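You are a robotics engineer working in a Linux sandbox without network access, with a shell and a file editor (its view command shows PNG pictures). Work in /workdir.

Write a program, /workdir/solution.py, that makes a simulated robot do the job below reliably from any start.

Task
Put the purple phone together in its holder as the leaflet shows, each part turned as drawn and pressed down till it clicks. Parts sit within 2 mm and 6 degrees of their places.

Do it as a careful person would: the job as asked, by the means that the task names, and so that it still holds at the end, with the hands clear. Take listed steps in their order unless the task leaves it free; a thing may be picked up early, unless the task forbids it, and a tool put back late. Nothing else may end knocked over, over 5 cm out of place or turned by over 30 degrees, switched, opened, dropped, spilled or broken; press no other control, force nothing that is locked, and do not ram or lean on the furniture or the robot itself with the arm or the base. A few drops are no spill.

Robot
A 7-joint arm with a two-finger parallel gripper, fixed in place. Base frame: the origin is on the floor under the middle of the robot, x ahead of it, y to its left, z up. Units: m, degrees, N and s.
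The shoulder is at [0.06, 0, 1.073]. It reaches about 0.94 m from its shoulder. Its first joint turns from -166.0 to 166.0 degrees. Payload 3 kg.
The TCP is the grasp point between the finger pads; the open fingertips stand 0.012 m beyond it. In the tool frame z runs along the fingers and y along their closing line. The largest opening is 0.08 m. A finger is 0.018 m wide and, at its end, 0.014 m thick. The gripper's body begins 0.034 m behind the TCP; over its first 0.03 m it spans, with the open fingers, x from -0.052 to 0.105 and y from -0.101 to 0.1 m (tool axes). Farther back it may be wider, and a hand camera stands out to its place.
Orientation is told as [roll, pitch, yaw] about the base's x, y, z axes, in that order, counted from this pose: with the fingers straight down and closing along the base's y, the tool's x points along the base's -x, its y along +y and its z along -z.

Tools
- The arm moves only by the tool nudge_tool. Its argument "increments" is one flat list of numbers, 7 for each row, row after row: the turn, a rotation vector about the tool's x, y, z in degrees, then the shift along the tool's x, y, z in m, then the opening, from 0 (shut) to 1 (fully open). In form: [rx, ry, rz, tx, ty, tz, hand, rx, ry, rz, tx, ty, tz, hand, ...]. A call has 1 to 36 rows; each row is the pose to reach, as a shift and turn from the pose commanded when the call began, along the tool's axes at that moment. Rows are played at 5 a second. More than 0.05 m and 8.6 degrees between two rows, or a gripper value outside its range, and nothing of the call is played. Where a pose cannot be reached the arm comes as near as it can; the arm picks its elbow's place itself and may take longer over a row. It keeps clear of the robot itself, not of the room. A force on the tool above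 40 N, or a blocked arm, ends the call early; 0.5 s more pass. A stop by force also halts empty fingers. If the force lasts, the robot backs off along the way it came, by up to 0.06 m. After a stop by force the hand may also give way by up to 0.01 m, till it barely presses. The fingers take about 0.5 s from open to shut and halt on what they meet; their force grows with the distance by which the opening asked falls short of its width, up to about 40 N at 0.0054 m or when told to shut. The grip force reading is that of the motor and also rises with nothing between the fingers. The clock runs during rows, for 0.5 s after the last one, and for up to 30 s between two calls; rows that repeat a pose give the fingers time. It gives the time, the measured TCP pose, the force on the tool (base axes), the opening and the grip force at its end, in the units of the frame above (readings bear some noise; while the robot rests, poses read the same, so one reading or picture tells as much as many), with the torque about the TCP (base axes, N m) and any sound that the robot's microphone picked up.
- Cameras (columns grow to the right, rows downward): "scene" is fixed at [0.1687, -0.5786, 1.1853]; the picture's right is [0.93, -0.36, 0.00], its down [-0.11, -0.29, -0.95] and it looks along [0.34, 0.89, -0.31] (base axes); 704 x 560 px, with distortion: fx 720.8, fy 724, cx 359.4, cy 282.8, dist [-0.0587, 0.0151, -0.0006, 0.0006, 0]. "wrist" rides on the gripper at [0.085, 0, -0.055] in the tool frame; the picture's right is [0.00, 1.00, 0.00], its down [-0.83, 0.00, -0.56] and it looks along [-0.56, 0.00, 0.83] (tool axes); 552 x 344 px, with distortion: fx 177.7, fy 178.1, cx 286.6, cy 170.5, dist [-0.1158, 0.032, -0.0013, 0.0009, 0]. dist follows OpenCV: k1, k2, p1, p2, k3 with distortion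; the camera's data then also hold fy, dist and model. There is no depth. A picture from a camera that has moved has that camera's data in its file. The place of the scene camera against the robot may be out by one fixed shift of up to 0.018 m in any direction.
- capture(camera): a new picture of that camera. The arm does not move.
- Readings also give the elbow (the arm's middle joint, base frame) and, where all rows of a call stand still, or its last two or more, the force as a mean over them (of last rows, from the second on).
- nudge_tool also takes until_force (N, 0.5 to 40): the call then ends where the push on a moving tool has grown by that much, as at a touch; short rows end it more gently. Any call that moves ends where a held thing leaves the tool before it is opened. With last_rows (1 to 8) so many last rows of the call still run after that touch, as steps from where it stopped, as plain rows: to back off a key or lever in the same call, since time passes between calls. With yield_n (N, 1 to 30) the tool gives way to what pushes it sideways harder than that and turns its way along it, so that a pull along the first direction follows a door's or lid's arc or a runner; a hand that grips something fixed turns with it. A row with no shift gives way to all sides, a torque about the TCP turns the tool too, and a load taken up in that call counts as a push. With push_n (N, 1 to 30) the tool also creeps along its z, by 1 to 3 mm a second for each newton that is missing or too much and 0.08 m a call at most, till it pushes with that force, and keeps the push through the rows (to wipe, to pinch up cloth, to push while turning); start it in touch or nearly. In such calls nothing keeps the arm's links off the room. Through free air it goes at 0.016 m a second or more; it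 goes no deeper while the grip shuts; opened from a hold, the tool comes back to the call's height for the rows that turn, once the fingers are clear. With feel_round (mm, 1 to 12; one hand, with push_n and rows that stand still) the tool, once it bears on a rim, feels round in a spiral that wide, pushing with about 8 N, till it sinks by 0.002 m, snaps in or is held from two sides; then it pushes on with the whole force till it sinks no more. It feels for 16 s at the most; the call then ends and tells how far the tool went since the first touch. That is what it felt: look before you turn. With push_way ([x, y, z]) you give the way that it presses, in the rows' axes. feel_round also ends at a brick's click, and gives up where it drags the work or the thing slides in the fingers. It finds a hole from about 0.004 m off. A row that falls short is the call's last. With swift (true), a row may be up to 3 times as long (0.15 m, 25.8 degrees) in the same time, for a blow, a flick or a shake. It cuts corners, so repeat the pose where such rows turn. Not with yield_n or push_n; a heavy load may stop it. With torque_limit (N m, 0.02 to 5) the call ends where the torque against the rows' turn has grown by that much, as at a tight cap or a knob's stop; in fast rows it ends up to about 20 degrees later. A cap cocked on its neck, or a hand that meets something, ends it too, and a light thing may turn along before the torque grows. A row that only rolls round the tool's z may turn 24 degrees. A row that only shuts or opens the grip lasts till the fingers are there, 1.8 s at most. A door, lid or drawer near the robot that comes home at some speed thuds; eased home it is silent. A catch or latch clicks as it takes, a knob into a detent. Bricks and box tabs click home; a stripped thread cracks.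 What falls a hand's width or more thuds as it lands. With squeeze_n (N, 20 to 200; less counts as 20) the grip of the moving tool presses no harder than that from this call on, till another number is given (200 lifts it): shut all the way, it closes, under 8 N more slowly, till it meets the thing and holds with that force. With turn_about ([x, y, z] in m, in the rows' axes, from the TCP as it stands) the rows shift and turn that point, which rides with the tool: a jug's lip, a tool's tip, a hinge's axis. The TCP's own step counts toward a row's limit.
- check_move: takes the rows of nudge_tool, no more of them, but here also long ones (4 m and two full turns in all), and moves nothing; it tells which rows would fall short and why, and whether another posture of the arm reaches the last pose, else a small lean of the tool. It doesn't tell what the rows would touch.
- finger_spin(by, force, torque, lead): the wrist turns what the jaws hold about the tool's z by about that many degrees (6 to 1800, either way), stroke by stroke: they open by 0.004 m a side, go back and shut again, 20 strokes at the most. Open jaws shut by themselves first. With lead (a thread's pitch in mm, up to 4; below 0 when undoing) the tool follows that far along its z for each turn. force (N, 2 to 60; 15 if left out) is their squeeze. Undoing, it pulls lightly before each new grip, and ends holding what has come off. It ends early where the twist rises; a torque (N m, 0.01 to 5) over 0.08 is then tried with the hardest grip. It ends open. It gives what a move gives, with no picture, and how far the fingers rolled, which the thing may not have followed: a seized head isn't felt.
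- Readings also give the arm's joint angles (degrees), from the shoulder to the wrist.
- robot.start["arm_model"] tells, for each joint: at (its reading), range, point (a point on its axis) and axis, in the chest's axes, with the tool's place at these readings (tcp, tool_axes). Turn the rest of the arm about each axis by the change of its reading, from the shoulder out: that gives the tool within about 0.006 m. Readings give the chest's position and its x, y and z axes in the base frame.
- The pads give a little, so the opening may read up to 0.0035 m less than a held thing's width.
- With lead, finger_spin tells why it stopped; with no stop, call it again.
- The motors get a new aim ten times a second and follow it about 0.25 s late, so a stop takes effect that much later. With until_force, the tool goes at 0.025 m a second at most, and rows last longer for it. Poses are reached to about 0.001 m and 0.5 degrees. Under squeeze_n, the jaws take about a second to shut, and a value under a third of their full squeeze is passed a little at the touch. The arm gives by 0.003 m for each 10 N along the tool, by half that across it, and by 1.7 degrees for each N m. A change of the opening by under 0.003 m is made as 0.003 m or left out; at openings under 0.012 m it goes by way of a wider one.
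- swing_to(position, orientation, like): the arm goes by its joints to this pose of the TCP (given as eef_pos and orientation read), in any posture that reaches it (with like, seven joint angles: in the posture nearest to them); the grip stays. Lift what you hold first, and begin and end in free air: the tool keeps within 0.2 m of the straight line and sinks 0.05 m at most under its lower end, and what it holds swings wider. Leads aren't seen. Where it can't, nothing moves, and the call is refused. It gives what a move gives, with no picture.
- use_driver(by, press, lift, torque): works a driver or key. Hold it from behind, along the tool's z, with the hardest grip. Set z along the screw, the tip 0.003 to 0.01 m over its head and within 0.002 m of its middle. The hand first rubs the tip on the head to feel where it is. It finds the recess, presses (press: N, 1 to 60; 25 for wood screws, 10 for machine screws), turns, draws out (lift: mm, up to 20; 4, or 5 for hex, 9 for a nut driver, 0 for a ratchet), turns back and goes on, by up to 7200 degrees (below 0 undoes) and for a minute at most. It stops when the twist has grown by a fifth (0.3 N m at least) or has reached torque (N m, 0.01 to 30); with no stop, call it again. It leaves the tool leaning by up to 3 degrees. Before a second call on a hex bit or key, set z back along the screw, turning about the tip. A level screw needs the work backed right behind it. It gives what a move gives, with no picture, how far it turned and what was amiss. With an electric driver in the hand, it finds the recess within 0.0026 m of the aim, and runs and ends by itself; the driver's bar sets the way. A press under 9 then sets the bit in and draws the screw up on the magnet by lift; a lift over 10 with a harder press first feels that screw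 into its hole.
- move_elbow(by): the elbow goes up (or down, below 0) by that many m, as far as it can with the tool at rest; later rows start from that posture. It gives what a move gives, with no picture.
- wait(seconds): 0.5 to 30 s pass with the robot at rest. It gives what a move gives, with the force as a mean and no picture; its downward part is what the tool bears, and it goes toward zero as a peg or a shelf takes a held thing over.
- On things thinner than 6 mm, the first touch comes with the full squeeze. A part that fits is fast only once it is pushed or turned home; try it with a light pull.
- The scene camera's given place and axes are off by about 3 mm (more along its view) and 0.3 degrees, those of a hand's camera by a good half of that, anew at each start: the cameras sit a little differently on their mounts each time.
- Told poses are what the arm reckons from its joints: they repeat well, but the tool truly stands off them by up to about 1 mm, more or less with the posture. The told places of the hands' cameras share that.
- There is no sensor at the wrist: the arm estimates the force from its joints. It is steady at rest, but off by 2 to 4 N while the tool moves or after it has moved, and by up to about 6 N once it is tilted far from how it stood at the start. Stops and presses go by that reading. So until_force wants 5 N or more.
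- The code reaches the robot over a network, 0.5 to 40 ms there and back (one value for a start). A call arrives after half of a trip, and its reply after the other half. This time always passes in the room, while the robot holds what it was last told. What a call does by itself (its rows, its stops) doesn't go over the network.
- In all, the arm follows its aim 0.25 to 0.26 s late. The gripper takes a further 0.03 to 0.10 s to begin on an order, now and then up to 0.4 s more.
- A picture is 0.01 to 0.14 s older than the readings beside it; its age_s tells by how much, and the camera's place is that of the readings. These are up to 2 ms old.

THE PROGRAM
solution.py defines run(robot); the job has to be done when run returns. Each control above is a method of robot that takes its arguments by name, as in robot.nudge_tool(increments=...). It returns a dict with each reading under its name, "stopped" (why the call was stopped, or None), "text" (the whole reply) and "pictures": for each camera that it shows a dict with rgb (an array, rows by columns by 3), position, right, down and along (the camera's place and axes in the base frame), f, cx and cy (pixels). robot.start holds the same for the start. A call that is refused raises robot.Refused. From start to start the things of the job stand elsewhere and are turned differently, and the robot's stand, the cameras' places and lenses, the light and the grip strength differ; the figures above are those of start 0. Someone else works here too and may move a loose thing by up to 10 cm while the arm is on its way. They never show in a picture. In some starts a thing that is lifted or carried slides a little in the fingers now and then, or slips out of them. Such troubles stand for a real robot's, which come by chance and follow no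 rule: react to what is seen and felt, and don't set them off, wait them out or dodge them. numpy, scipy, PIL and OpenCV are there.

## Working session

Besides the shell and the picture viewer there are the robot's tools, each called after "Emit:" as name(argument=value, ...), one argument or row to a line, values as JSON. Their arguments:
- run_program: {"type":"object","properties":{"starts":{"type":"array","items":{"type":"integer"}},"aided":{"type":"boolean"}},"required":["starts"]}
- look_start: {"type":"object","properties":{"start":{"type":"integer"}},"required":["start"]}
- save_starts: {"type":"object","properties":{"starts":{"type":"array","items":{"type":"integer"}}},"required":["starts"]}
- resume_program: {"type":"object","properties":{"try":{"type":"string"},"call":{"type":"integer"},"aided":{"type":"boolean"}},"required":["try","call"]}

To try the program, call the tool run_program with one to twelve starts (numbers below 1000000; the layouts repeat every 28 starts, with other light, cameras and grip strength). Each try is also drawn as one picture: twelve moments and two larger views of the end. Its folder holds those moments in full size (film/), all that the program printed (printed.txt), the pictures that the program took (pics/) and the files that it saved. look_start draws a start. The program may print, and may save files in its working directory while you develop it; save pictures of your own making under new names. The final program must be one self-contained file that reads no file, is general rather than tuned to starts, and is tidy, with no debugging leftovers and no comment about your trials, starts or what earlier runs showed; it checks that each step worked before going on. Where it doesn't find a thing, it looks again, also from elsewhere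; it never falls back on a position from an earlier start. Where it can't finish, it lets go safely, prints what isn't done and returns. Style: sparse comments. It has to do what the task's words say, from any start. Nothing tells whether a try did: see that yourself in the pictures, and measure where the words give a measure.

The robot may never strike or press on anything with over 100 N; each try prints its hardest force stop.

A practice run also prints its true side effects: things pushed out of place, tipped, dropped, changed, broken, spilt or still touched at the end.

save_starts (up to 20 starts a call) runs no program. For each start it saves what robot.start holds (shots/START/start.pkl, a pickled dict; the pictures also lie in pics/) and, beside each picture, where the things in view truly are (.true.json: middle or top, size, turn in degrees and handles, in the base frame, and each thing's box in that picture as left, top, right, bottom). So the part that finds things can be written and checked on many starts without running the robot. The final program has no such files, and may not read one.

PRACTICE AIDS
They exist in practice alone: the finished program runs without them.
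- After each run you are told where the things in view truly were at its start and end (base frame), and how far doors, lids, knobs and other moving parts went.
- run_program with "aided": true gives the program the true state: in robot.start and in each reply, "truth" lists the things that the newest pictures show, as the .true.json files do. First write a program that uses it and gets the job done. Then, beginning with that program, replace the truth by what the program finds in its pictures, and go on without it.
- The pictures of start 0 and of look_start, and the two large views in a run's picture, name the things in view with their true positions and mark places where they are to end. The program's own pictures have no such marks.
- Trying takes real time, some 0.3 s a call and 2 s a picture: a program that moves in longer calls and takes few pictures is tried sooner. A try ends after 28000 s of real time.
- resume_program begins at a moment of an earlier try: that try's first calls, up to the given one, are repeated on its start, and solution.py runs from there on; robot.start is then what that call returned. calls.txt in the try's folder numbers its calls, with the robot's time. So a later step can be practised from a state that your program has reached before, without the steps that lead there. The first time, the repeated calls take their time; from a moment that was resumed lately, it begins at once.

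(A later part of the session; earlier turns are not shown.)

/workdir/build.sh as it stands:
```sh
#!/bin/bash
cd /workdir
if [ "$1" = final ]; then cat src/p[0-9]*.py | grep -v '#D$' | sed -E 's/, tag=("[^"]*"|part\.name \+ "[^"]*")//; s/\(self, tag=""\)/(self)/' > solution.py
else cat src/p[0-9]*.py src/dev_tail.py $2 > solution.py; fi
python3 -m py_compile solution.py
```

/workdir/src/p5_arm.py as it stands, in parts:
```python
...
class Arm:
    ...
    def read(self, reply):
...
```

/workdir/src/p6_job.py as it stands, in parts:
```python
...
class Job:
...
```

Emit:
run_program(
  starts=[5,3],
  aided=true,
)

```text
start 5: the program ran to its end; ended at 405 s after 488 calls; force stops 0; side effects: none; picture: runs/023_start5/film.png
truly, at the start (base frame, m): phone chassis middle [0.05, 0.674, 0.755], turned -32.0 degrees; logic board middle [0.099, 0.754, 0.753], turned -32.0 degrees; port board middle [0.353, 0.502, 0.753], turned -45.0 degrees; selfie camera middle [0.391, 0.463, 0.753], turned -45.0 degrees; ear speaker middle [0.428, 0.425, 0.753], turned -45.0 degrees; headphone module middle [0.466, 0.386, 0.753], turned -45.0 degrees; speaker block middle [0.317, 0.467, 0.754], turned -45.0 degrees; coin motor middle [0.355, 0.428, 0.753], turned -45.0 degrees; wide camera middle [0.393, 0.39, 0.753], turned -45.0 degrees; zoom camera middle [0.431, 0.351, 0.753], turned -45.0 degrees; square shield middle [0.28, 0.43, 0.752], turned -45.0 degrees; long shield middle [0.318, 0.392, 0.752], turned -45.0 degrees; micro sim middle [0.356, 0.353, 0.751], turned -45.0 degrees; memory card middle [0.394, 0.315, 0.751], turned -45.0 degrees; link board middle [0.243, 0.394, 0.752], turned -45.0 degrees; pouch battery middle [0.416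, 0.526, 0.753], turned -45.0 degrees
truly, at the end (base frame, m): phone chassis middle [0.05, 0.674, 0.755], turned -32.0 degrees; logic board middle [0.099, 0.754, 0.753], turned -32.0 degrees; port board middle [0.346, 0.507, 0.75], turned -49.0 degrees; selfie camera middle [0.39, 0.462, 0.753], turned -45.0 degrees; ear speaker middle [0.428, 0.424, 0.753], turned -45.0 degrees; headphone module middle [0.466, 0.385, 0.753], turned -45.0 degrees; speaker block middle [0.316, 0.465, 0.754], turned -45.0 degrees; coin motor middle [0.355, 0.427, 0.753], turned -45.0 degrees; wide camera middle [0.393, 0.389, 0.753], turned -45.0 degrees; zoom camera middle [0.431, 0.35, 0.753], turned -45.0 degrees; square shield middle [0.28, 0.428, 0.752], turned -47.0 degrees; long shield middle [0.297, 0.39, 0.749], turned 39.0 degrees; micro sim middle [0.356, 0.352, 0.751], turned -45.0 degrees; memory card middle [0.394, 0.314, 0.751], turned -45.0 degrees; link board middle [0.237, 0.398, 0.75], turned 135.0 degrees; pouch battery middle [0.415, 0.525, 0.753], turned -45.0 degrees
7] [ 0.02 -0.53  0.4 ]
TRIAL port_board f 2.4 ez  0.01 dy  0.07 roll -0.0 | w -0.1 F 2.2 tilt 4 | w -0.8 F 18.6 tilt 4
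 182    settle 2 [-0.05 -0.07 -0.51 -0.    0.   -0.07] [ 0.05 -1.14  0.04]
TRIAL port_board f 0.9 ez  0.51 dy -0.43 roll -0.0 | w  0.1 F 0.0 tilt 0 | w -0.8 F 18.4 tilt 0
 185    settle 1 [ 0.1  -0.12 -0.21 -0.    0.   -0.07] [ 0.44 -1.    0.06]
TRIAL port_board f 5.2 ez  0.21 dy  0.28 roll -0.0 | w  0.2 F 0.1 tilt 0 | w -0.7 F 18.5 tilt 4
 187    settle 1 [-0.04 -0.07  0.19 -0.    0.   -0.07] [-0.01 -1.37 -0.34]
TRIAL port_board f 3.9 ez -0.19 dy  0.14 roll -0.0 | w -0.1 F 1.8 tilt 1 | w -0.7 F 17.1 tilt 1
 189    settle 1 [ 0.03  0.03 -0.21 -0.    0.   -0.07] [-0.46 -1.82 -0.15]
TRIAL port_board f 2.4 ez  0.21 dy -0.07 roll -0.0 | w -0.1 F 2.5 tilt 0 | w -0.8 F 18.3 tilt 0
 192    settle 3 [ 0.09  0.16 -0.01 -0.5  -0.1  -0.07] [-0.6  -0.55  0.  ]
TRIAL port_board f 0.9 ez  0.01 dy -0.11 roll -0.5 | w  0.2 F 0.1 tilt 0 | w -0.8 F 18.4 tilt 3
 196    settle 6 [ 0.09 -0.45 -0.21 -0.5  -0.1   0.43] [-0.01 -1.09  0.36]
TRIAL port_board f 3.9 ez  0.21 dy -0.14 roll -0.5 | w  0.2 F 0.0 tilt 0 | w -0.7 F 18.3 tilt 0
 198    settle 1 [ 0.02 -0.    0.39 -0.1   0.   -0.07] [-1.53 -0.51 -1.12]
TRIAL port_board f 2.4 ez -0.39 dy -0.01 roll -0.1 | w -0.1 F 2.3 tilt 3 | w -0.8 F 18.4 tilt 3
 200    settle 1 [ 0.39  0.07  0.09 -0.1   0.   -0.07] [ 0.24 -0.57 -1.11]
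TRIAL port_board f 5.2 ez -0.09 dy  0.49 roll -0.1 | w  0.2 F 0.0 tilt 0 | w -0.7 F 18.4 tilt 0
 203    settle 2 [ 0.17  0.31  0.19 -0.1   0.   -0.07] [ 0.47 -0.49 -0.73]
TRIAL port_board f 3.9 ez -0.19 dy -0.35 roll -0.1 | w -0.1 F 2.3 tilt 2 | w -0.5 F 16.9 tilt 2
 206    settle 3 [-0.32  0.22  0.09  0.1  -0.3   0.23] [-0.45 -1.49 -0.34]
TRIAL port_board f 2.4 ez -0.09 dy  0.46 roll  0.1 | w -0.1 F 1.4 tilt 6 | w -1.0 F 17.6 tilt 6
 210    settle 7 [ 0.32  0.41  0.19 -0.    0.   -0.07] [ 0.59  0.11 -0.99]
TRIAL port_board f 5.2 ez -0.19 dy -0.06 roll -0.0 | w  0.1 F 0.6 tilt 1 | w 0.1 F 19.1 tilt 3
 212    settle 3 [ 0.1   0.43 -0.11 -0.    0.   -0.07] [ 0.02 -0.31  0.71]
 213    >> stopped in row 1: the held thing left the tool; the commanded pose is now the measured one None [] [29.4, 41.3, 28.1, 116.7, -37.2, 31.0, -49.5]
TRIAL port_board f 3.9 ez  0.11 dy -0.35 roll -0.0 | w -0.8 F 33.9 tilt 4 | w -0.7 F 20.2 tilt 4
 215    settle 1 [-0.05 -0.13  0.19 -0.    0.   -0.07] [-0.29 -0.75  0.39]
TRIAL port_board f 2.4 ez -0.19 dy -0.28 roll -0.0 | w -0.1 F 2.3 tilt 59 | w -0.7 F 17.2 tilt 59

start 3: the program ran to its end; ended at 540 s after 597 calls; force stops 0; side effects: none; picture: runs/023_start3/film.png
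truly, at the start (base frame, m): phone chassis middle [0.499, 0.538, 0.755], turned -88.0 degrees; logic board middle [0.593, 0.541, 0.753], turned -88.0 degrees; port board middle [0.621, 0.145, 0.753], turned -97.0 degrees; selfie camera middle [0.615, 0.092, 0.753], turned -97.0 degrees; ear speaker middle [0.609, 0.038, 0.753], turned -97.0 degrees; headphone module middle [0.603, -0.016, 0.753], turned -97.0 degrees; speaker block middle [0.572, 0.151, 0.754], turned -97.0 degrees; coin motor middle [0.565, 0.097, 0.753], turned -97.0 degrees; wide camera middle [0.559, 0.044, 0.753], turned -97.0 degrees; zoom camera middle [0.553, -0.01, 0.753], turned -97.0 degrees; square shield middle [0.52, 0.157, 0.752], turned -97.0 degrees; long shield middle [0.514, 0.103, 0.752], turned -97.0 degrees; micro sim middle [0.508, 0.05, 0.751], turned -97.0 degrees; memory card middle [0.502, -0.004, 0.751], turned -97.0 degrees; link board middle [0.468, 0.163, 0.752], turned -97.0 degrees; pouch battery middle [0.68, 0.112, 0.753], turned -97.0 degrees
truly, at the end (base frame, m): phone chassis middle [0.499, 0.538, 0.755], turned -88.0 degrees; logic board middle [0.593, 0.541, 0.753], turned -88.0 degrees; port board middle [0.613, 0.146, 0.756], turned -97.0 degrees; selfie camera middle [0.617, 0.091, 0.753], turned -97.0 degrees; ear speaker middle [0.61, 0.038, 0.753], turned -97.0 degrees; headphone module middle [0.604, -0.016, 0.753], turned -97.0 degrees; speaker block middle [0.574, 0.151, 0.754], turned -97.0 degrees; coin motor middle [0.567, 0.097, 0.753], turned -97.0 degrees; wide camera middle [0.561, 0.044, 0.753], turned -97.0 degrees; zoom camera middle [0.555, -0.01, 0.753], turned -97.0 degrees; square shield middle [0.542, 0.153, 0.744], turned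 -97.0 degrees; long shield middle [0.516, 0.104, 0.752], turned -97.0 degrees; micro sim middle [0.509, 0.05, 0.751], turned -97.0 degrees; memory card middle [0.503, -0.004, 0.751], turned -97.0 degrees; link board middle [0.471, 0.164, 0.752], turned -97.0 degrees; pouch battery middle [0.682, 0.111, 0.753], turned -97.0 degrees
 -0.56  0.15]
TRIAL port_board f 3.9 ez  0.02 dy -0.84 roll  0.1 | w -0.1 F 2.2 tilt 7 | w -1.1 F 18.3 tilt 7
 236    settle 2 [-0.   -0.16  0.28 -0.1   0.3   0.41] [ 0.91 -0.36  0.29]
TRIAL port_board f 2.4 ez -0.28 dy  0.48 roll -0.1 | w  0.0 F 0.2 tilt 0 | w -0.8 F 18.9 tilt 0
 239    settle 1 [ 0.22 -0.1  -0.42 -0.1   0.3   0.41] [ 0.65 -0.31 -0.16]
TRIAL port_board f 0.9 ez  0.42 dy  0.17 roll -0.1 | w  0.2 F 0.1 tilt 0 | w -0.8 F 18.6 tilt 3
 241    settle 1 [ 0.27  0.23 -0.12  0.    0.    0.01] [ 0.13 -0.8   0.68]
TRIAL port_board f 5.2 ez  0.12 dy  0.38 roll  0.0 | w  0.2 F 0.0 tilt 0 | w -0.7 F 18.2 tilt 4
 247    settle 10 [0.02 0.24 0.08 0.   0.   0.01] [ 0.05 -0.15  0.21]
TRIAL port_board f 3.9 ez -0.08 dy -0.37 roll  0.0 | w  0.2 F 0.1 tilt 0 | w -0.5 F 19.0 tilt 2
 249    settle 1 [-0.29  0.21  0.18  0.    0.    0.01] [-0.16 -0.03 -0.18]
TRIAL port_board f 2.4 ez -0.18 dy -0.06 roll  0.0 | w -0.1 F 1.8 tilt 2 | w -0.8 F 18.3 tilt 2
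 252    settle 7 [-0.17 -0.09 -0.12  0.    0.    0.01] [-0.39 -0.22 -0.47]
TRIAL port_board f 0.9 ez  0.12 dy  0.09 roll  0.0 | w  0.2 F 0.1 tilt 0 | w -0.8 F 18.8 tilt 2
 254    settle 1 [-0.19  0.01  0.28  0.    0.    0.01] [-0.78  0.25  0.33]
TRIAL port_board f 3.9 ez -0.28 dy -0.10 roll  0.0 | w  0.2 F 0.2 tilt 0 | w -0.7 F 19.4 tilt 2
 256    settle 1 [-0.19 -0.2   0.38  0.    0.    0.01] [-0.72  0.43 -0.28]
TRIAL port_board f 2.4 ez -0.38 dy  0.00 roll  0.0 | w -0.1 F 2.0 tilt 2 | w -0.7 F 18.8 tilt 2
 259    settle 1 [ 0.02 -0.29 -0.12  0.    0.    0.01] [-0.72  0.08  0.25]
TRIAL port_board f 5.2 ez  0.12 dy  0.07 roll  0.0 | w  0.2 F 0.0 tilt 0 | w -0.7 F 19.3 tilt 2
 262    settle 7 [ 0.26 -0.1  -0.72  0.    0.    0.01] [-0.62  0.18  0.13]
TRIAL port_board f 3.9 ez  0.72 dy -0.53 roll  0.0 | w -0.1 F 1.4 tilt 8 | w -1.1 F 18.5 tilt 8
 267    settle 8 [-0.29 -0.2   0.18  0.    0.    0.01] [-0.67 -0.08  0.15]
TRIAL port_board f 2.4 ez -0.18 dy  0.47 roll  0.0 | w  0.0 F 0.1 tilt 5 | w -0.8 F 17.7 tilt 5
 273    settle 6 [ 0.47 -0.08 -0.52  0.    0.    0.01] [0.3  0.24 0.17]
TRIAL port_board f 5.2 ez  0.52 dy  0.41 roll  0.0 | w  0.2 F 0.2 tilt 0 | w -0.5 F 18.1 tilt 0
 276    settle 2 [-0.22 -0.34 -0.12  0.    0.    0.11] [-0.68 -0.02  0.05]
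TRIAL port_board f 3.9 ez  0.12 dy -0.72 roll  0.0 | w -0.5 F 0.1 tilt 18 | w -1.7 F 18.2 tilt 19
 279    settle 1 [-0.2   0.01 -0.02  0.    0.    0.11] [-0.85  0.12 -0.35]
TRIAL port_board f 2.4 ez  0.02 dy  0.20 roll  0.0 | w -0.4 F 0.9 tilt 61 | w -4.7 F 17.3 tilt 78
```

```bash
cd /workdir && cat runs/023_start*/printed.txt | grep -E "TRIAL|LOST|>>|^Z" | cut -c7-170 | sort -k1,3 -s
```

```text
  >> stopped in row 1: the held thing left the tool; the commanded pose is now the measured one None [] [29.4, 41.3, 28.1, 116.7, -37.2, 31.0, -49.5]
link_board f 0.9 ez -0.23 dy -0.12 roll -0.0 | w  0.0 F 0.8 tilt 7 | w -1.1 F 18.8 tilt 7
link_board f 0.9 ez  0.07 dy  0.11 roll  0.4 | w  0.0 F 0.8 tilt 12 | w -1.2 F 18.7 tilt 12
link_board f 0.9 ez  0.37 dy -0.01 roll -0.2 | w  0.1 F 0.1 tilt 0 | w -1.0 F 19.4 tilt 0
link_board f 0.9 ez  0.07 dy  0.53 roll -0.0 | w  0.1 F 0.1 tilt 9 | w -1.1 F 18.3 tilt 9
link_board f 2.4 ez  0.27 dy -0.13 roll -0.0 | w  0.0 F 0.1 tilt 13 | w -1.1 F 18.0 tilt 13
link_board f 2.4 ez -0.03 dy -0.36 roll -0.0 | w  0.0 F 0.1 tilt 16 | w -1.2 F 17.8 tilt 16
link_board f 2.4 ez  0.07 dy  0.09 roll -0.0 | w  0.1 F 0.0 tilt 0 | w -1.0 F 19.5 tilt 0
link_board f 2.4 ez -0.23 dy  0.10 roll -0.0 | w  0.1 F 0.3 tilt 5 | w -1.0 F 18.1 tilt 5
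link_board f 2.4 ez -0.13 dy -0.11 roll -0.1 | w  0.0 F 1.1 tilt 10 | w -1.0 F 17.7 tilt 10
link_board f 2.4 ez -0.33 dy -0.09 roll -0.1 | w  0.1 F 0.2 tilt 6 | w -1.1 F 17.8 tilt 6
link_board f 2.4 ez -0.13 dy -0.20 roll  0.1 | w  0.0 F 1.9 tilt 3 | w -1.0 F 18.7 tilt 3
link_board f 3.9 ez -0.53 dy -0.20 roll  0.1 | w  0.2 F 0.1 tilt 0 | w -1.2 F 19.3 tilt 10
link_board f 3.9 ez  0.17 dy  0.61 roll -0.0 | w  0.0 F 0.1 tilt 21 | w -1.2 F 18.2 tilt 13
link_board f 3.9 ez  0.07 dy -0.01 roll -0.0 | w  0.0 F 1.7 tilt 0 | w -1.0 F 18.3 tilt 0
link_board f 3.9 ez  0.17 dy -0.09 roll -0.0 | w  0.0 F 0.1 tilt 7 | w -1.0 F 18.5 tilt 7
link_board f 3.9 ez -0.13 dy -0.42 roll -0.1 | w  0.0 F 0.6 tilt 13 | w -1.2 F 18.9 tilt 13
link_board f 3.9 ez -0.13 dy -0.02 roll -0.1 | w  0.0 F 0.1 tilt 8 | w -1.0 F 18.5 tilt 8
link_board f 3.9 ez -0.13 dy  0.76 roll  0.1 | w  0.0 F 2.3 tilt 6 | w -0.6 F 16.9 tilt 6
link_board f 5.2 ez -0.33 dy  0.30 roll  0.1 | w  0.0 F 0.4 tilt 0 | w -0.8 F 18.2 tilt 0
link_board f 5.2 ez  0.17 dy  0.07 roll -0.4 | w  0.0 F 0.7 tilt 8 | w -1.0 F 18.2 tilt 8
link_board f 5.2 ez  0.07 dy -0.11 roll  0.0 | w  0.0 F 0.6 tilt 1 | w -0.6 F 16.8 tilt 1
link_board f 5.2 ez -0.23 dy -0.38 roll -0.0 | w  0.1 F 0.1 tilt 11 | w -1.1 F 18.2 tilt 11
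link_board f 5.2 ez  0.17 dy  0.03 roll -0.1 | w  0.1 F 0.7 tilt 8 | w -1.0 F 18.7 tilt 8
link_board f 5.2 ez  0.27 dy -0.01 roll -0.1 | w  0.0 F 0.6 tilt 2 | w -0.6 F 18.4 tilt 2
link_board f 5.2 ez -0.30 dy -0.20 roll -0.0 | w -0.1 F 0.1 tilt 74 | w -4.6 F 20.5 tilt 118
long_shield f 0.9 ez  0.33 dy  0.51 roll -0.0 | w  0.0 F 0.1 tilt 0 | w -0.9 F 18.0 tilt 0
long_shield f 0.9 ez  0.13 dy -0.02 roll  0.2 | w -0.2 F 2.0 tilt 4 | w -0.9 F 18.6 tilt 4
long_shield f 0.9 ez  0.33 dy  0.05 roll -0.5 | w  0.0 F 0.0 tilt 0 | w -0.9 F 18.4 tilt 0
long_shield f 0.9 ez  0.03 dy -0.42 roll -0.1 | w  0.0 F 0.0 tilt 0 | w -0.9 F 17.6 tilt 0
long_shield f 0.9 ez -0.28 dy -0.00 roll -0.1 | w  0.1 F 0.1 tilt 0 | w -1.0 F 17.9 tilt 0
long_shield f 0.9 ez -0.08 dy  0.02 roll -0.0 | w -0.1 F 1.1 tilt 4 | w -1.0 F 18.7 tilt 4
long_shield f 2.4 ez -0.17 dy -0.20 roll -0.0 | w  0.1 F 0.0 tilt 0 | w -0.9 F 17.7 tilt 0
long_shield f 2.4 ez  0.03 dy -1.09 roll  0.2 | w  0.0 F 0.3 tilt 3 | w -0.6 F 17.1 tilt 3
long_shield f 2.4 ez  0.03 dy -0.21 roll -0.0 | w  0.2 F 0.2 tilt 0 | w -0.9 F 18.1 tilt 0
long_shield f 2.4 ez  0.43 dy  0.03 roll -0.1 | w  0.0 F 0.1 tilt 3 | w -0.9 F 18.1 tilt 3
long_shield f 2.4 ez  0.23 dy  0.27 roll -0.4 | w  0.0 F 0.0 tilt 0 | w -0.9 F 17.8 tilt 0
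long_shield f 2.4 ez  0.53 dy -0.04 roll  0.3 | w  0.0 F 0.0 tilt 2 | w -0.9 F 17.6 tilt 2
long_shield f 2.4 ez  0.53 dy -0.30 roll -0.2 | w  0.0 F 0.0 tilt 0 | w -0.9 F 18.1 tilt 0
long_shield f 2.4 ez -0.38 dy -0.07 roll -0.1 | w  0.2 F 0.1 tilt 0 | w -1.0 F 17.9 tilt 0
long_shield f 2.4 ez -0.18 dy -0.99 roll  0.1 | w -0.1 F 0.0 tilt 18 | w -1.4 F 17.3 tilt 18
long_shield f 2.4 ez  0.02 dy  0.00 roll -0.1 | w -0.7 F 0.1 tilt 83 | w -3.7 F 27.9 tilt 162
long_shield f 3.9 ez  0.23 dy  0.40 roll -0.0 | w  0.1 F 0.2 tilt 8 | w -0.9 F 16.9 tilt 8
long_shield f 3.9 ez  0.03 dy  0.84 roll  0.2 | w -0.2 F 1.5 tilt 10 | w -1.1 F 18.5 tilt 10
long_shield f 3.9 ez  0.13 dy -0.17 roll -0.0 | w  0.0 F 0.3 tilt 3 | w -0.8 F 18.1 tilt 4
long_shield f 3.9 ez -0.57 dy  0.60 roll -0.1 | w -0.2 F 2.1 tilt 16 | w -1.1 F 18.7 tilt 16
long_shield f 3.9 ez  0.03 dy  0.12 roll -0.1 | w  0.0 F 0.1 tilt 0 | w -0.9 F 17.7 tilt 0
long_shield f 3.9 ez -0.17 dy  0.37 roll  0.1 | w -0.2 F 1.3 tilt 16 | w -1.2 F 18.3 tilt 16
long_shield f 3.9 ez  0.03 dy -0.11 roll -0.2 | w -0.2 F 1.2 tilt 0 | w -0.9 F 17.8 tilt 0
long_shield f 3.9 ez  0.32 dy  0.11 roll -0.1 | w -0.1 F 0.6 tilt 1 | w -0.7 F 18.8 tilt 1
long_shield f 3.9 ez  0.12 dy  0.74 roll  0.1 | w -0.1 F 1.9 tilt 12 | w -1.0 F 18.3 tilt 12
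long_shield f 3.9 ez  0.02 dy -0.64 roll -0.1 | w -0.5 F 0.5 tilt 23 | w -1.6 F 19.2 tilt 25
long_shield f 5.2 ez  0.13 dy -0.64 roll -0.1 | w -0.6 F 0.3 tilt 28 | w -2.0 F 21.3 tilt 30
long_shield f 5.2 ez  0.33 dy  0.03 roll  0.2 | w  0.0 F 0.0 tilt 0 | w -0.6 F 17.7 tilt 0
long_shield f 5.2 ez  0.13 dy  0.49 roll  0.2 | w  0.0 F 0.1 tilt 13 | w -1.1 F 18.6 tilt 13
long_shield f 5.2 ez  0.13 dy -0.61 roll  0.1 | w  0.0 F 0.0 tilt 0 | w -0.6 F 17.7 tilt 0
long_shield f 5.2 ez  0.33 dy -0.24 roll -0.4 | w  0.0 F 0.1 tilt 0 | w -0.6 F 17.1 tilt 0
long_shield f 5.2 ez  0.13 dy  0.21 roll  0.3 | w  0.0 F 0.0 tilt 0 | w -0.6 F 17.7 tilt 0
long_shield f 5.2 ez  0.02 dy -0.07 roll  0.1 | w  0.2 F 0.0 tilt 0 | w -1.2 F 20.6 tilt 7
long_shield f 5.2 ez -0.08 dy  0.07 roll -0.1 | w  0.1 F 0.0 tilt 0 | w -0.7 F 17.3 tilt 0
long_shield f 5.2 ez  0.72 dy  0.73 roll -0.1 | w  0.1 F 0.0 tilt 0 | w -0.7 F 17.2 tilt 0
port_board f 0.9 ez -0.28 dy  0.39 roll  0.1 | w -0.1 F 0.3 tilt 8 | w -1.1 F 18.3 tilt 8
port_board f 0.9 ez -0.48 dy  0.11 roll -0.1 | w  0.1 F 0.1 tilt 0 | w -0.7 F 17.6 tilt 0
port_board f 0.9 ez  0.42 dy  0.17 roll -0.1 | w  0.2 F 0.1 tilt 0 | w -0.8 F 18.6 tilt 3
port_board f 0.9 ez  0.12 dy  0.09 roll  0.0 | w  0.2 F 0.1 tilt 0 | w -0.8 F 18.8 tilt 2
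port_board f 0.9 ez -0.19 dy  0.31 roll  0.2 | w  0.2 F 0.1 tilt 0 | w -0.8 F 17.8 tilt 0
port_board f 0.9 ez -0.29 dy  0.00 roll  0.0 | w  0.2 F 0.1 tilt 0 | w -0.8 F 18.6 tilt 4
port_board f 0.9 ez  0.51 dy -0.43 roll -0.0 | w  0.1 F 0.0 tilt 0 | w -0.8 F 18.4 tilt 0
port_board f 0.9 ez  0.01 dy -0.11 roll -0.5 | w  0.2 F 0.1 tilt 0 | w -0.8 F 18.4 tilt 3
port_board f 2.4 ez  0.12 dy -0.91 roll -0.0 | w -0.1 F 1.9 tilt 9 | w -1.1 F 18.3 tilt 9
port_board f 2.4 ez -0.18 dy  0.14 roll -0.1 | w -0.1 F 0.8 tilt 5 | w -0.9 F 18.3 tilt 5
port_board f 2.4 ez -0.28 dy  0.48 roll -0.1 | w  0.0 F 0.2 tilt 0 | w -0.8 F 18.9 tilt 0
port_board f 2.4 ez -0.18 dy -0.06 roll  0.0 | w -0.1 F 1.8 tilt 2 | w -0.8 F 18.3 tilt 2
port_board f 2.4 ez -0.38 dy  0.00 roll  0.0 | w -0.1 F 2.0 tilt 2 | w -0.7 F 18.8 tilt 2
port_board f 2.4 ez -0.18 dy  0.47 roll  0.0 | w  0.0 F 0.1 tilt 5 | w -0.8 F 17.7 tilt 5
port_board f 2.4 ez  0.02 dy  0.20 roll  0.0 | w -0.4 F 0.9 tilt 61 | w -4.7 F 17.3 tilt 78
port_board f 2.4 ez -0.09 dy  0.40 roll -0.0 | w  0.2 F 0.0 tilt 0 | w -0.8 F 17.6 tilt 3
port_board f 2.4 ez  0.31 dy -0.07 roll  0.0 | w -0.1 F 1.9 tilt 0 | w -0.8 F 19.4 tilt 0
port_board f 2.4 ez  0.01 dy  0.07 roll -0.0 | w -0.1 F 2.2 tilt 4 | w -0.8 F 18.6 tilt 4
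port_board f 2.4 ez  0.21 dy -0.07 roll -0.0 | w -0.1 F 2.5 tilt 0 | w -0.8 F 18.3 tilt 0
port_board f 2.4 ez -0.39 dy -0.01 roll -0.1 | w -0.1 F 2.3 tilt 3 | w -0.8 F 18.4 tilt 3
port_board f 2.4 ez -0.09 dy  0.46 roll  0.1 | w -0.1 F 1.4 tilt 6 | w -1.0 F 17.6 tilt 6
port_board f 2.4 ez -0.19 dy -0.28 roll -0.0 | w -0.1 F 2.3 tilt 59 | w -0.7 F 17.2 tilt 59
port_board f 3.9 ez  0.32 dy  0.19 roll -0.0 | w  0.1 F 0.4 tilt 1 | w -0.5 F 18.1 tilt 2
port_board f 3.9 ez -0.08 dy -0.09 roll  0.1 | w -0.1 F 0.1 tilt 15 | w -1.2 F 17.4 tilt 15
port_board f 3.9 ez  0.02 dy -0.84 roll  0.1 | w -0.1 F 2.2 tilt 7 | w -1.1 F 18.3 tilt 7
port_board f 3.9 ez -0.08 dy -0.37 roll  0.0 | w  0.2 F 0.1 tilt 0 | w -0.5 F 19.0 tilt 2
port_board f 3.9 ez -0.28 dy -0.10 roll  0.0 | w  0.2 F 0.2 tilt 0 | w -0.7 F 19.4 tilt 2
port_board f 3.9 ez  0.72 dy -0.53 roll  0.0 | w -0.1 F 1.4 tilt 8 | w -1.1 F 18.5 tilt 8
port_board f 3.9 ez  0.12 dy -0.72 roll  0.0 | w -0.5 F 0.1 tilt 18 | w -1.7 F 18.2 tilt 19
port_board f 3.9 ez  0.11 dy -0.99 roll  0.2 | w  0.1 F 0.1 tilt 0 | w -0.7 F 18.7 tilt 0
port_board f 3.9 ez -0.29 dy  0.14 roll  0.0 | w -0.1 F 2.9 tilt 1 | w -0.7 F 17.4 tilt 1
port_board f 3.9 ez  0.01 dy  0.14 roll -0.0 | w -0.1 F 1.7 tilt 2 | w -0.7 F 18.7 tilt 2
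port_board f 3.9 ez -0.19 dy  0.14 roll -0.0 | w -0.1 F 1.8 tilt 1 | w -0.7 F 17.1 tilt 1
port_board f 3.9 ez  0.21 dy -0.14 roll -0.5 | w  0.2 F 0.0 tilt 0 | w -0.7 F 18.3 tilt 0
port_board f 3.9 ez -0.19 dy -0.35 roll -0.1 | w -0.1 F 2.3 tilt 2 | w -0.5 F 16.9 tilt 2
port_board f 3.9 ez  0.11 dy -0.35 roll -0.0 | w -0.8 F 33.9 tilt 4 | w -0.7 F 20.2 tilt 4
port_board f 5.2 ez  0.12 dy  0.15 roll  0.2 | w -0.1 F 1.2 tilt 6 | w -1.1 F 18.2 tilt 6
port_board f 5.2 ez  0.22 dy  0.10 roll  0.1 | w -0.1 F 0.3 tilt 12 | w -1.2 F 18.2 tilt 12
port_board f 5.2 ez -0.28 dy  0.05 roll  0.1 | w  0.2 F 0.0 tilt 0 | w -0.5 F 18.2 tilt 0
port_board f 5.2 ez  0.12 dy  0.38 roll  0.0 | w  0.2 F 0.0 tilt 0 | w -0.7 F 18.2 tilt 4
port_board f 5.2 ez  0.12 dy  0.07 roll  0.0 | w  0.2 F 0.0 tilt 0 | w -0.7 F 19.3 tilt 2
port_board f 5.2 ez  0.52 dy  0.41 roll  0.0 | w  0.2 F 0.2 tilt 0 | w -0.5 F 18.1 tilt 0
port_board f 5.2 ez  0.41 dy  0.16 roll  0.2 | w -0.1 F 1.1 tilt 6 | w -1.0 F 17.3 tilt 6
port_board f 5.2 ez  0.01 dy  0.11 roll  0.0 | w  0.2 F 0.0 tilt 0 | w -0.7 F 18.1 tilt 4
port_board f 5.2 ez -0.19 dy -0.07 roll -0.0 | w  0.2 F 0.2 tilt 0 | w -0.5 F 18.6 tilt 0
port_board f 5.2 ez  0.21 dy  0.28 roll -0.0 | w  0.2 F 0.1 tilt 0 | w -0.7 F 18.5 tilt 4
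port_board f 5.2 ez -0.09 dy  0.49 roll -0.1 | w  0.2 F 0.0 tilt 0 | w -0.7 F 18.4 tilt 0
port_board f 5.2 ez -0.19 dy -0.06 roll -0.0 | w  0.1 F 0.6 tilt 1 | w 0.1 F 19.1 tilt 3
square_shield f 0.9 ez  0.01 dy  0.99 roll -0.2 | w -0.3 F 0.3 tilt 15 | w -1.4 F 17.5 tilt 15
square_shield f 0.9 ez -0.09 dy  0.07 roll  0.0 | w  0.1 F 0.0 tilt 0 | w -0.8 F 17.7 tilt 0
square_shield f 0.9 ez  0.41 dy -0.85 roll  0.0 | w  0.1 F 0.1 tilt 7 | w -1.2 F 18.5 tilt 7
square_shield f 0.9 ez  0.11 dy  0.15 roll -0.1 | w  0.1 F 0.1 tilt 3 | w -0.8 F 17.7 tilt 3
square_shield f 2.4 ez -0.59 dy -0.99 roll -0.2 | w  0.1 F 0.4 tilt 12 | w -1.4 F 18.1 tilt 12
square_shield f 2.4 ez -0.09 dy  0.49 roll  0.0 | w  0.3 F 0.1 tilt 0 | w -0.8 F 18.5 tilt 0
square_shield f 2.4 ez -0.29 dy  0.07 roll  0.0 | w -0.1 F 1.5 tilt 0 | w -0.8 F 18.1 tilt 0
square_shield f 2.4 ez -0.69 dy  0.14 roll -0.4 | w -0.1 F 2.2 tilt 6 | w -1.0 F 18.1 tilt 6
square_shield f 2.4 ez  0.01 dy -0.21 roll -0.1 | w  0.1 F 0.5 tilt 5 | w -1.0 F 17.3 tilt 5
square_shield f 2.4 ez  0.11 dy -0.13 roll -0.3 | w -0.1 F 2.0 tilt 2 | w -0.8 F 18.0 tilt 2
square_shield f 2.4 ez  0.31 dy -1.29 roll -0.4 | w  0.3 F 0.1 tilt 0 | w -0.8 F 18.9 tilt 1
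square_shield f 3.9 ez  0.01 dy -0.07 roll -0.2 | w  0.1 F 1.5 tilt 6 | w -1.2 F 18.3 tilt 6
square_shield f 3.9 ez  0.01 dy -0.92 roll  0.3 | w  0.1 F 0.7 tilt 3 | w -0.8 F 18.3 tilt 3
square_shield f 3.9 ez -0.39 dy  0.52 roll  0.0 | w -0.1 F 2.2 tilt 0 | w -0.6 F 17.0 tilt 0
square_shield f 3.9 ez  0.11 dy -0.20 roll -0.4 | w -0.3 F 0.5 tilt 16 | w -1.5 F 17.9 tilt 17
square_shield f 3.9 ez -0.19 dy -0.56 roll -0.1 | w  0.1 F 0.1 tilt 8 | w -1.2 F 17.1 tilt 8
square_shield f 3.9 ez -0.39 dy  0.66 roll  0.1 | w  0.3 F 0.0 tilt 0 | w -0.6 F 17.9 tilt 0
square_shield f 3.9 ez -0.29 dy  0.28 roll  0.2 | w -0.1 F 2.4 tilt 2 | w -0.6 F 18.8 tilt 2
square_shield f 5.2 ez -0.15 dy -0.63 roll -0.2 | w  0.1 F 0.0 tilt 104 | w -3.7 F 17.7 tilt 91
square_shield f 5.2 ez -0.19 dy  0.45 roll -0.2 | w -0.3 F 0.6 tilt 16 | w -1.4 F 18.2 tilt 16
square_shield f 5.2 ez  0.31 dy -0.03 roll  0.3 | w -0.1 F 0.6 tilt 8 | w -1.0 F 18.1 tilt 8
square_shield f 5.2 ez  0.21 dy -0.17 roll -0.2 | w  0.1 F 0.1 tilt 0 | w -0.6 F 18.6 tilt 0
square_shield f 5.2 ez  0.41 dy  0.71 roll  0.0 | w -0.1 F 0.0 tilt 23 | w -1.4 F 18.6 tilt 14
square_shield f 5.2 ez  0.01 dy  0.00 roll -0.1 | w  0.1 F 0.0 tilt 4 | w -0.8 F 18.0 tilt 4
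square_shield f 5.2 ez -0.09 dy -0.03 roll  0.2 | w  0.1 F 0.0 tilt 0 | w -0.6 F 18.3 tilt 0
```

```bash
cd /workdir
cat > x7.py <<'EOF'
def exp(self):
    arm=self.arm
    def rows(gaps,sq):
        arm.read(self.robot.nudge_tool(increments=[float(x) for g in gaps for x in (0,0,0,0,0,0,g/80)],squeeze_n=sq)); return round(arm.width,1)
    for name,gaps,sq in (("80,19",[80,19.3],200),("80,19 sq",[80,19.3],20),("0,19",[0,19.3],200),("0,19 sq",[0,19.3],20),("50,19",[50,19.3],200),("35,19",[35,19.3],200),("80,80,19",[80,80,19.3],200),("60,40,19",[60,40,19.3],200),("30,5,19",[30,5,19.3],200)):
        rows([0],20); rows([19.3],200)
        print(name,[rows(gaps,sq) for k in range(12)],arm.reply["clock"])
    print("steps",[rows([g],200) for g in (19.3,23.3,19.3,40.3,19.3,80,19.3,79.3,19.3,5.3,8.3,9.3,10.3,9.3,8.4,0,1.3,0,2.3,0,19.3)])
    print("steps sq",[rows([g],20) for g in (19.3,23.3,19.3,40.3,19.3,80,19.3,79.3,19.3,5.3,8.3,9.3,10.3,9.3,8.4,0,1.3,0,2.3,0,19.3)])
Job.run=exp
EOF
./build.sh dev x7.py
```

```text
(no output)
```

Emit:
run_program(
  starts=[5,13],
  aided=true,
)

```text
start 5: the program ran to its end; ended at 257 s after 168 calls; force stops 0; side effects: none; picture: runs/024_start5/film.png
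truly, at the start (base frame, m): phone chassis middle [0.05, 0.674, 0.755], turned -32.0 degrees; logic board middle [0.099, 0.754, 0.753], turned -32.0 degrees; port board middle [0.353, 0.502, 0.753], turned -45.0 degrees; selfie camera middle [0.391, 0.463, 0.753], turned -45.0 degrees; ear speaker middle [0.428, 0.425, 0.753], turned -45.0 degrees; headphone module middle [0.466, 0.386, 0.753], turned -45.0 degrees; speaker block middle [0.317, 0.467, 0.754], turned -45.0 degrees; coin motor middle [0.355, 0.428, 0.753], turned -45.0 degrees; wide camera middle [0.393, 0.39, 0.753], turned -45.0 degrees; zoom camera middle [0.431, 0.351, 0.753], turned -45.0 degrees; square shield middle [0.28, 0.43, 0.752], turned -45.0 degrees; long shield middle [0.318, 0.392, 0.752], turned -45.0 degrees; micro sim middle [0.356, 0.353, 0.751], turned -45.0 degrees; memory card middle [0.394, 0.315, 0.751], turned -45.0 degrees; link board middle [0.243, 0.394, 0.752], turned -45.0 degrees; pouch battery middle [0.416, 0.526, 0.753], turned -45.0 degrees
truly, at the end (base frame, m): phone chassis middle [0.05, 0.674, 0.755], turned -32.0 degrees; logic board middle [0.099, 0.754, 0.753], turned -32.0 degrees; port board middle [0.353, 0.502, 0.753], turned -45.0 degrees; selfie camera middle [0.391, 0.463, 0.753], turned -45.0 degrees; ear speaker middle [0.428, 0.425, 0.753], turned -45.0 degrees; headphone module middle [0.466, 0.386, 0.753], turned -45.0 degrees; speaker block middle [0.317, 0.467, 0.754], turned -45.0 degrees; coin motor middle [0.355, 0.428, 0.753], turned -45.0 degrees; wide camera middle [0.393, 0.39, 0.753], turned -45.0 degrees; zoom camera middle [0.431, 0.351, 0.753], turned -45.0 degrees; square shield middle [0.28, 0.43, 0.752], turned -45.0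 degrees; long shield middle [0.318, 0.392, 0.752], turned -45.0 degrees; micro sim middle [0.356, 0.353, 0.751], turned -45.0 degrees; memory card middle [0.394, 0.315, 0.751], turned -45.0 degrees; link board middle [0.243, 0.394, 0.752], turned -45.0 degrees; pouch battery middle [0.416, 0.526, 0.753], turned -45.0 degrees
80,19 [18.7, 19.4, 19.4, 19.6, 19.6, 19.6, 19.6, 19.4, 19.3, 18.7, 19.6, 19.6] 25.6
80,19 sq [19.1, 18.9, 18.9, 20.9, 18.9, 19.8, 19.1, 19.1, 19.6, 19.6, 19.6, 19.6] 70.6
0,19 [19.1, 19.1, 19.1, 19.1, 19.1, 19.1, 19.1, 19.1, 19.1, 19.1, 19.1, 19.1] 88.5
0,19 sq [19.1, 19.1, 19.1, 19.6, 19.4, 19.4, 19.1, 19.1, 19.1, 19.1, 19.1, 19.4] 110.5
50,19 [19.1, 19.1, 19.1, 19.1, 19.1, 19.1, 19.1, 19.1, 19.1, 19.1, 19.1, 19.1] 128.3
35,19 [19.1, 19.1, 19.1, 19.1, 19.1, 19.1, 19.1, 19.1, 19.1, 19.1, 19.1, 19.1] 146.1
80,80,19 [19.1, 19.1, 18.9, 18.9, 19.3, 18.7, 19.8, 19.3, 18.9, 19.3, 19.1, 19.1] 170.5
60,40,19 [18.7, 19.6, 19.6, 19.6, 19.6, 19.6, 19.6, 19.6, 19.6, 19.6, 19.6, 19.6] 191.9
30,5,19 [19.1, 19.1, 19.4, 18.7, 19.6, 19.3, 19.4, 19.1, 19.1, 19.3, 19.4, 18.7] 213.7
steps [18.7, 22.9, 18.7, 40.9, 18.7, 79.9, 19.1, 79.0, 19.3, 4.3, 8.8, 8.8, 8.8, 8.8, 8.8, 0.0, 0.0, 0.0, 2.0, 0.0, 19.1]
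steps sq [19.1, 23.0, 19.1, 40.0, 18.9, 79.9, 20.9, 79.6, 19.6, 4.9, 7.7, 7.7, 10.6, 9.4, 9.4, 0.0, 0.0, 0.0, 2.2, 0.0, 19.1]

start 13: the program ran to its end; ended at 266 s after 168 calls; force stops 0; side effects: none; picture: runs/024_start13/film.png
truly, at the start (base frame, m): phone chassis middle [0.519, 0.583, 0.755], turned -96.0 degrees; logic board middle [0.612, 0.574, 0.753], turned -96.0 degrees; port board middle [0.669, 0.198, 0.753], turned -91.0 degrees; selfie camera middle [0.668, 0.144, 0.753], turned -91.0 degrees; ear speaker middle [0.667, 0.09, 0.753], turned -91.0 degrees; headphone module middle [0.666, 0.036, 0.753], turned -91.0 degrees; speaker block middle [0.619, 0.199, 0.754], turned -91.0 degrees; coin motor middle [0.618, 0.145, 0.753], turned -91.0 degrees; wide camera middle [0.617, 0.091, 0.753], turned -91.0 degrees; zoom camera middle [0.616, 0.037, 0.753], turned -91.0 degrees; square shield middle [0.567, 0.2, 0.752], turned -91.0 degrees; long shield middle [0.566, 0.146, 0.752], turned -91.0 degrees; micro sim middle [0.565, 0.092, 0.751], turned -91.0 degrees; memory card middle [0.564, 0.038, 0.751], turned -91.0 degrees; link board middle [0.515, 0.201, 0.752], turned -91.0 degrees; pouch battery middle [0.73, 0.17, 0.753], turned -91.0 degrees
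truly, at the end (base frame, m): phone chassis middle [0.519, 0.583, 0.755], turned -96.0 degrees; logic board middle [0.612, 0.574, 0.753], turned -96.0 degrees; port board middle [0.669, 0.198, 0.753], turned -91.0 degrees; selfie camera middle [0.668, 0.144, 0.753], turned -91.0 degrees; ear speaker middle [0.667, 0.09, 0.753], turned -91.0 degrees; headphone module middle [0.666, 0.036, 0.753], turned -91.0 degrees; speaker block middle [0.619, 0.199, 0.754], turned -91.0 degrees; coin motor middle [0.618, 0.145, 0.753], turned -91.0 degrees; wide camera middle [0.617, 0.091, 0.753], turned -91.0 degrees; zoom camera middle [0.616, 0.037, 0.753], turned -91.0 degrees; square shield middle [0.567, 0.2, 0.752], turned -91.0 degrees; long shield middle [0.566, 0.146, 0.752], turned -91.0 degrees; micro sim middle [0.565, 0.092, 0.751], turned -91.0 degrees; memory card middle [0.564, 0.038, 0.751], turned -91.0 degrees; link board middle [0.515, 0.201, 0.752], turned -91.0 degrees; pouch battery middle [0.73, 0.17, 0.753], turned -91.0 degrees
80,19 [18.9, 19.0, 18.9, 18.9, 19.5, 19.4, 18.9, 19.8, 19.8, 19.5, 19.6, 19.8] 24.9
80,19 sq [20.0, 20.0, 20.0, 19.8, 19.9, 20.0, 20.5, 19.8, 19.8, 19.9, 19.9, 19.8] 70.5
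0,19 [19.2, 19.0, 19.0, 19.0, 19.0, 19.0, 19.0, 19.0, 19.0, 19.0, 19.0, 19.0] 89.0
0,19 sq [19.0, 19.4, 19.0, 19.4, 19.0, 19.2, 19.0, 19.4, 19.0, 19.0, 19.0, 19.0] 111.3
50,19 [19.0, 19.0, 19.0, 19.0, 19.0, 19.0, 19.0, 19.0, 19.0, 19.0, 19.0, 19.0] 129.5
35,19 [19.0, 19.0, 19.0, 19.0, 19.0, 19.2, 19.2, 19.2, 19.2, 19.2, 19.2, 19.2] 147.6
80,80,19 [18.9, 19.1, 18.9, 19.8, 19.8, 19.8, 19.8, 19.8, 19.5, 19.4, 18.9, 18.9] 173.6
60,40,19 [18.9, 19.5, 19.5, 19.5, 19.5, 19.5, 19.5, 19.5, 19.5, 19.5, 19.5, 19.5] 195.9
30,5,19 [19.0, 19.0, 19.0, 19.0, 19.0, 19.2, 19.6, 19.2, 19.2, 19.6, 19.8, 19.4] 218.4
steps [19.4, 23.4, 19.4, 40.4, 19.4, 79.6, 19.6, 79.7, 19.6, 5.2, 8.3, 8.3, 10.3, 10.3, 8.7, 0.0, 0.0, 0.0, 2.0, 0.0, 19.0]
steps sq [19.0, 23.0, 19.0, 40.0, 19.8, 79.8, 19.8, 78.9, 18.9, 7.8, 7.8, 7.8, 10.8, 8.8, 8.8, 0.0, 0.0, 0.0, 1.6, 0.0, 19.0]
```

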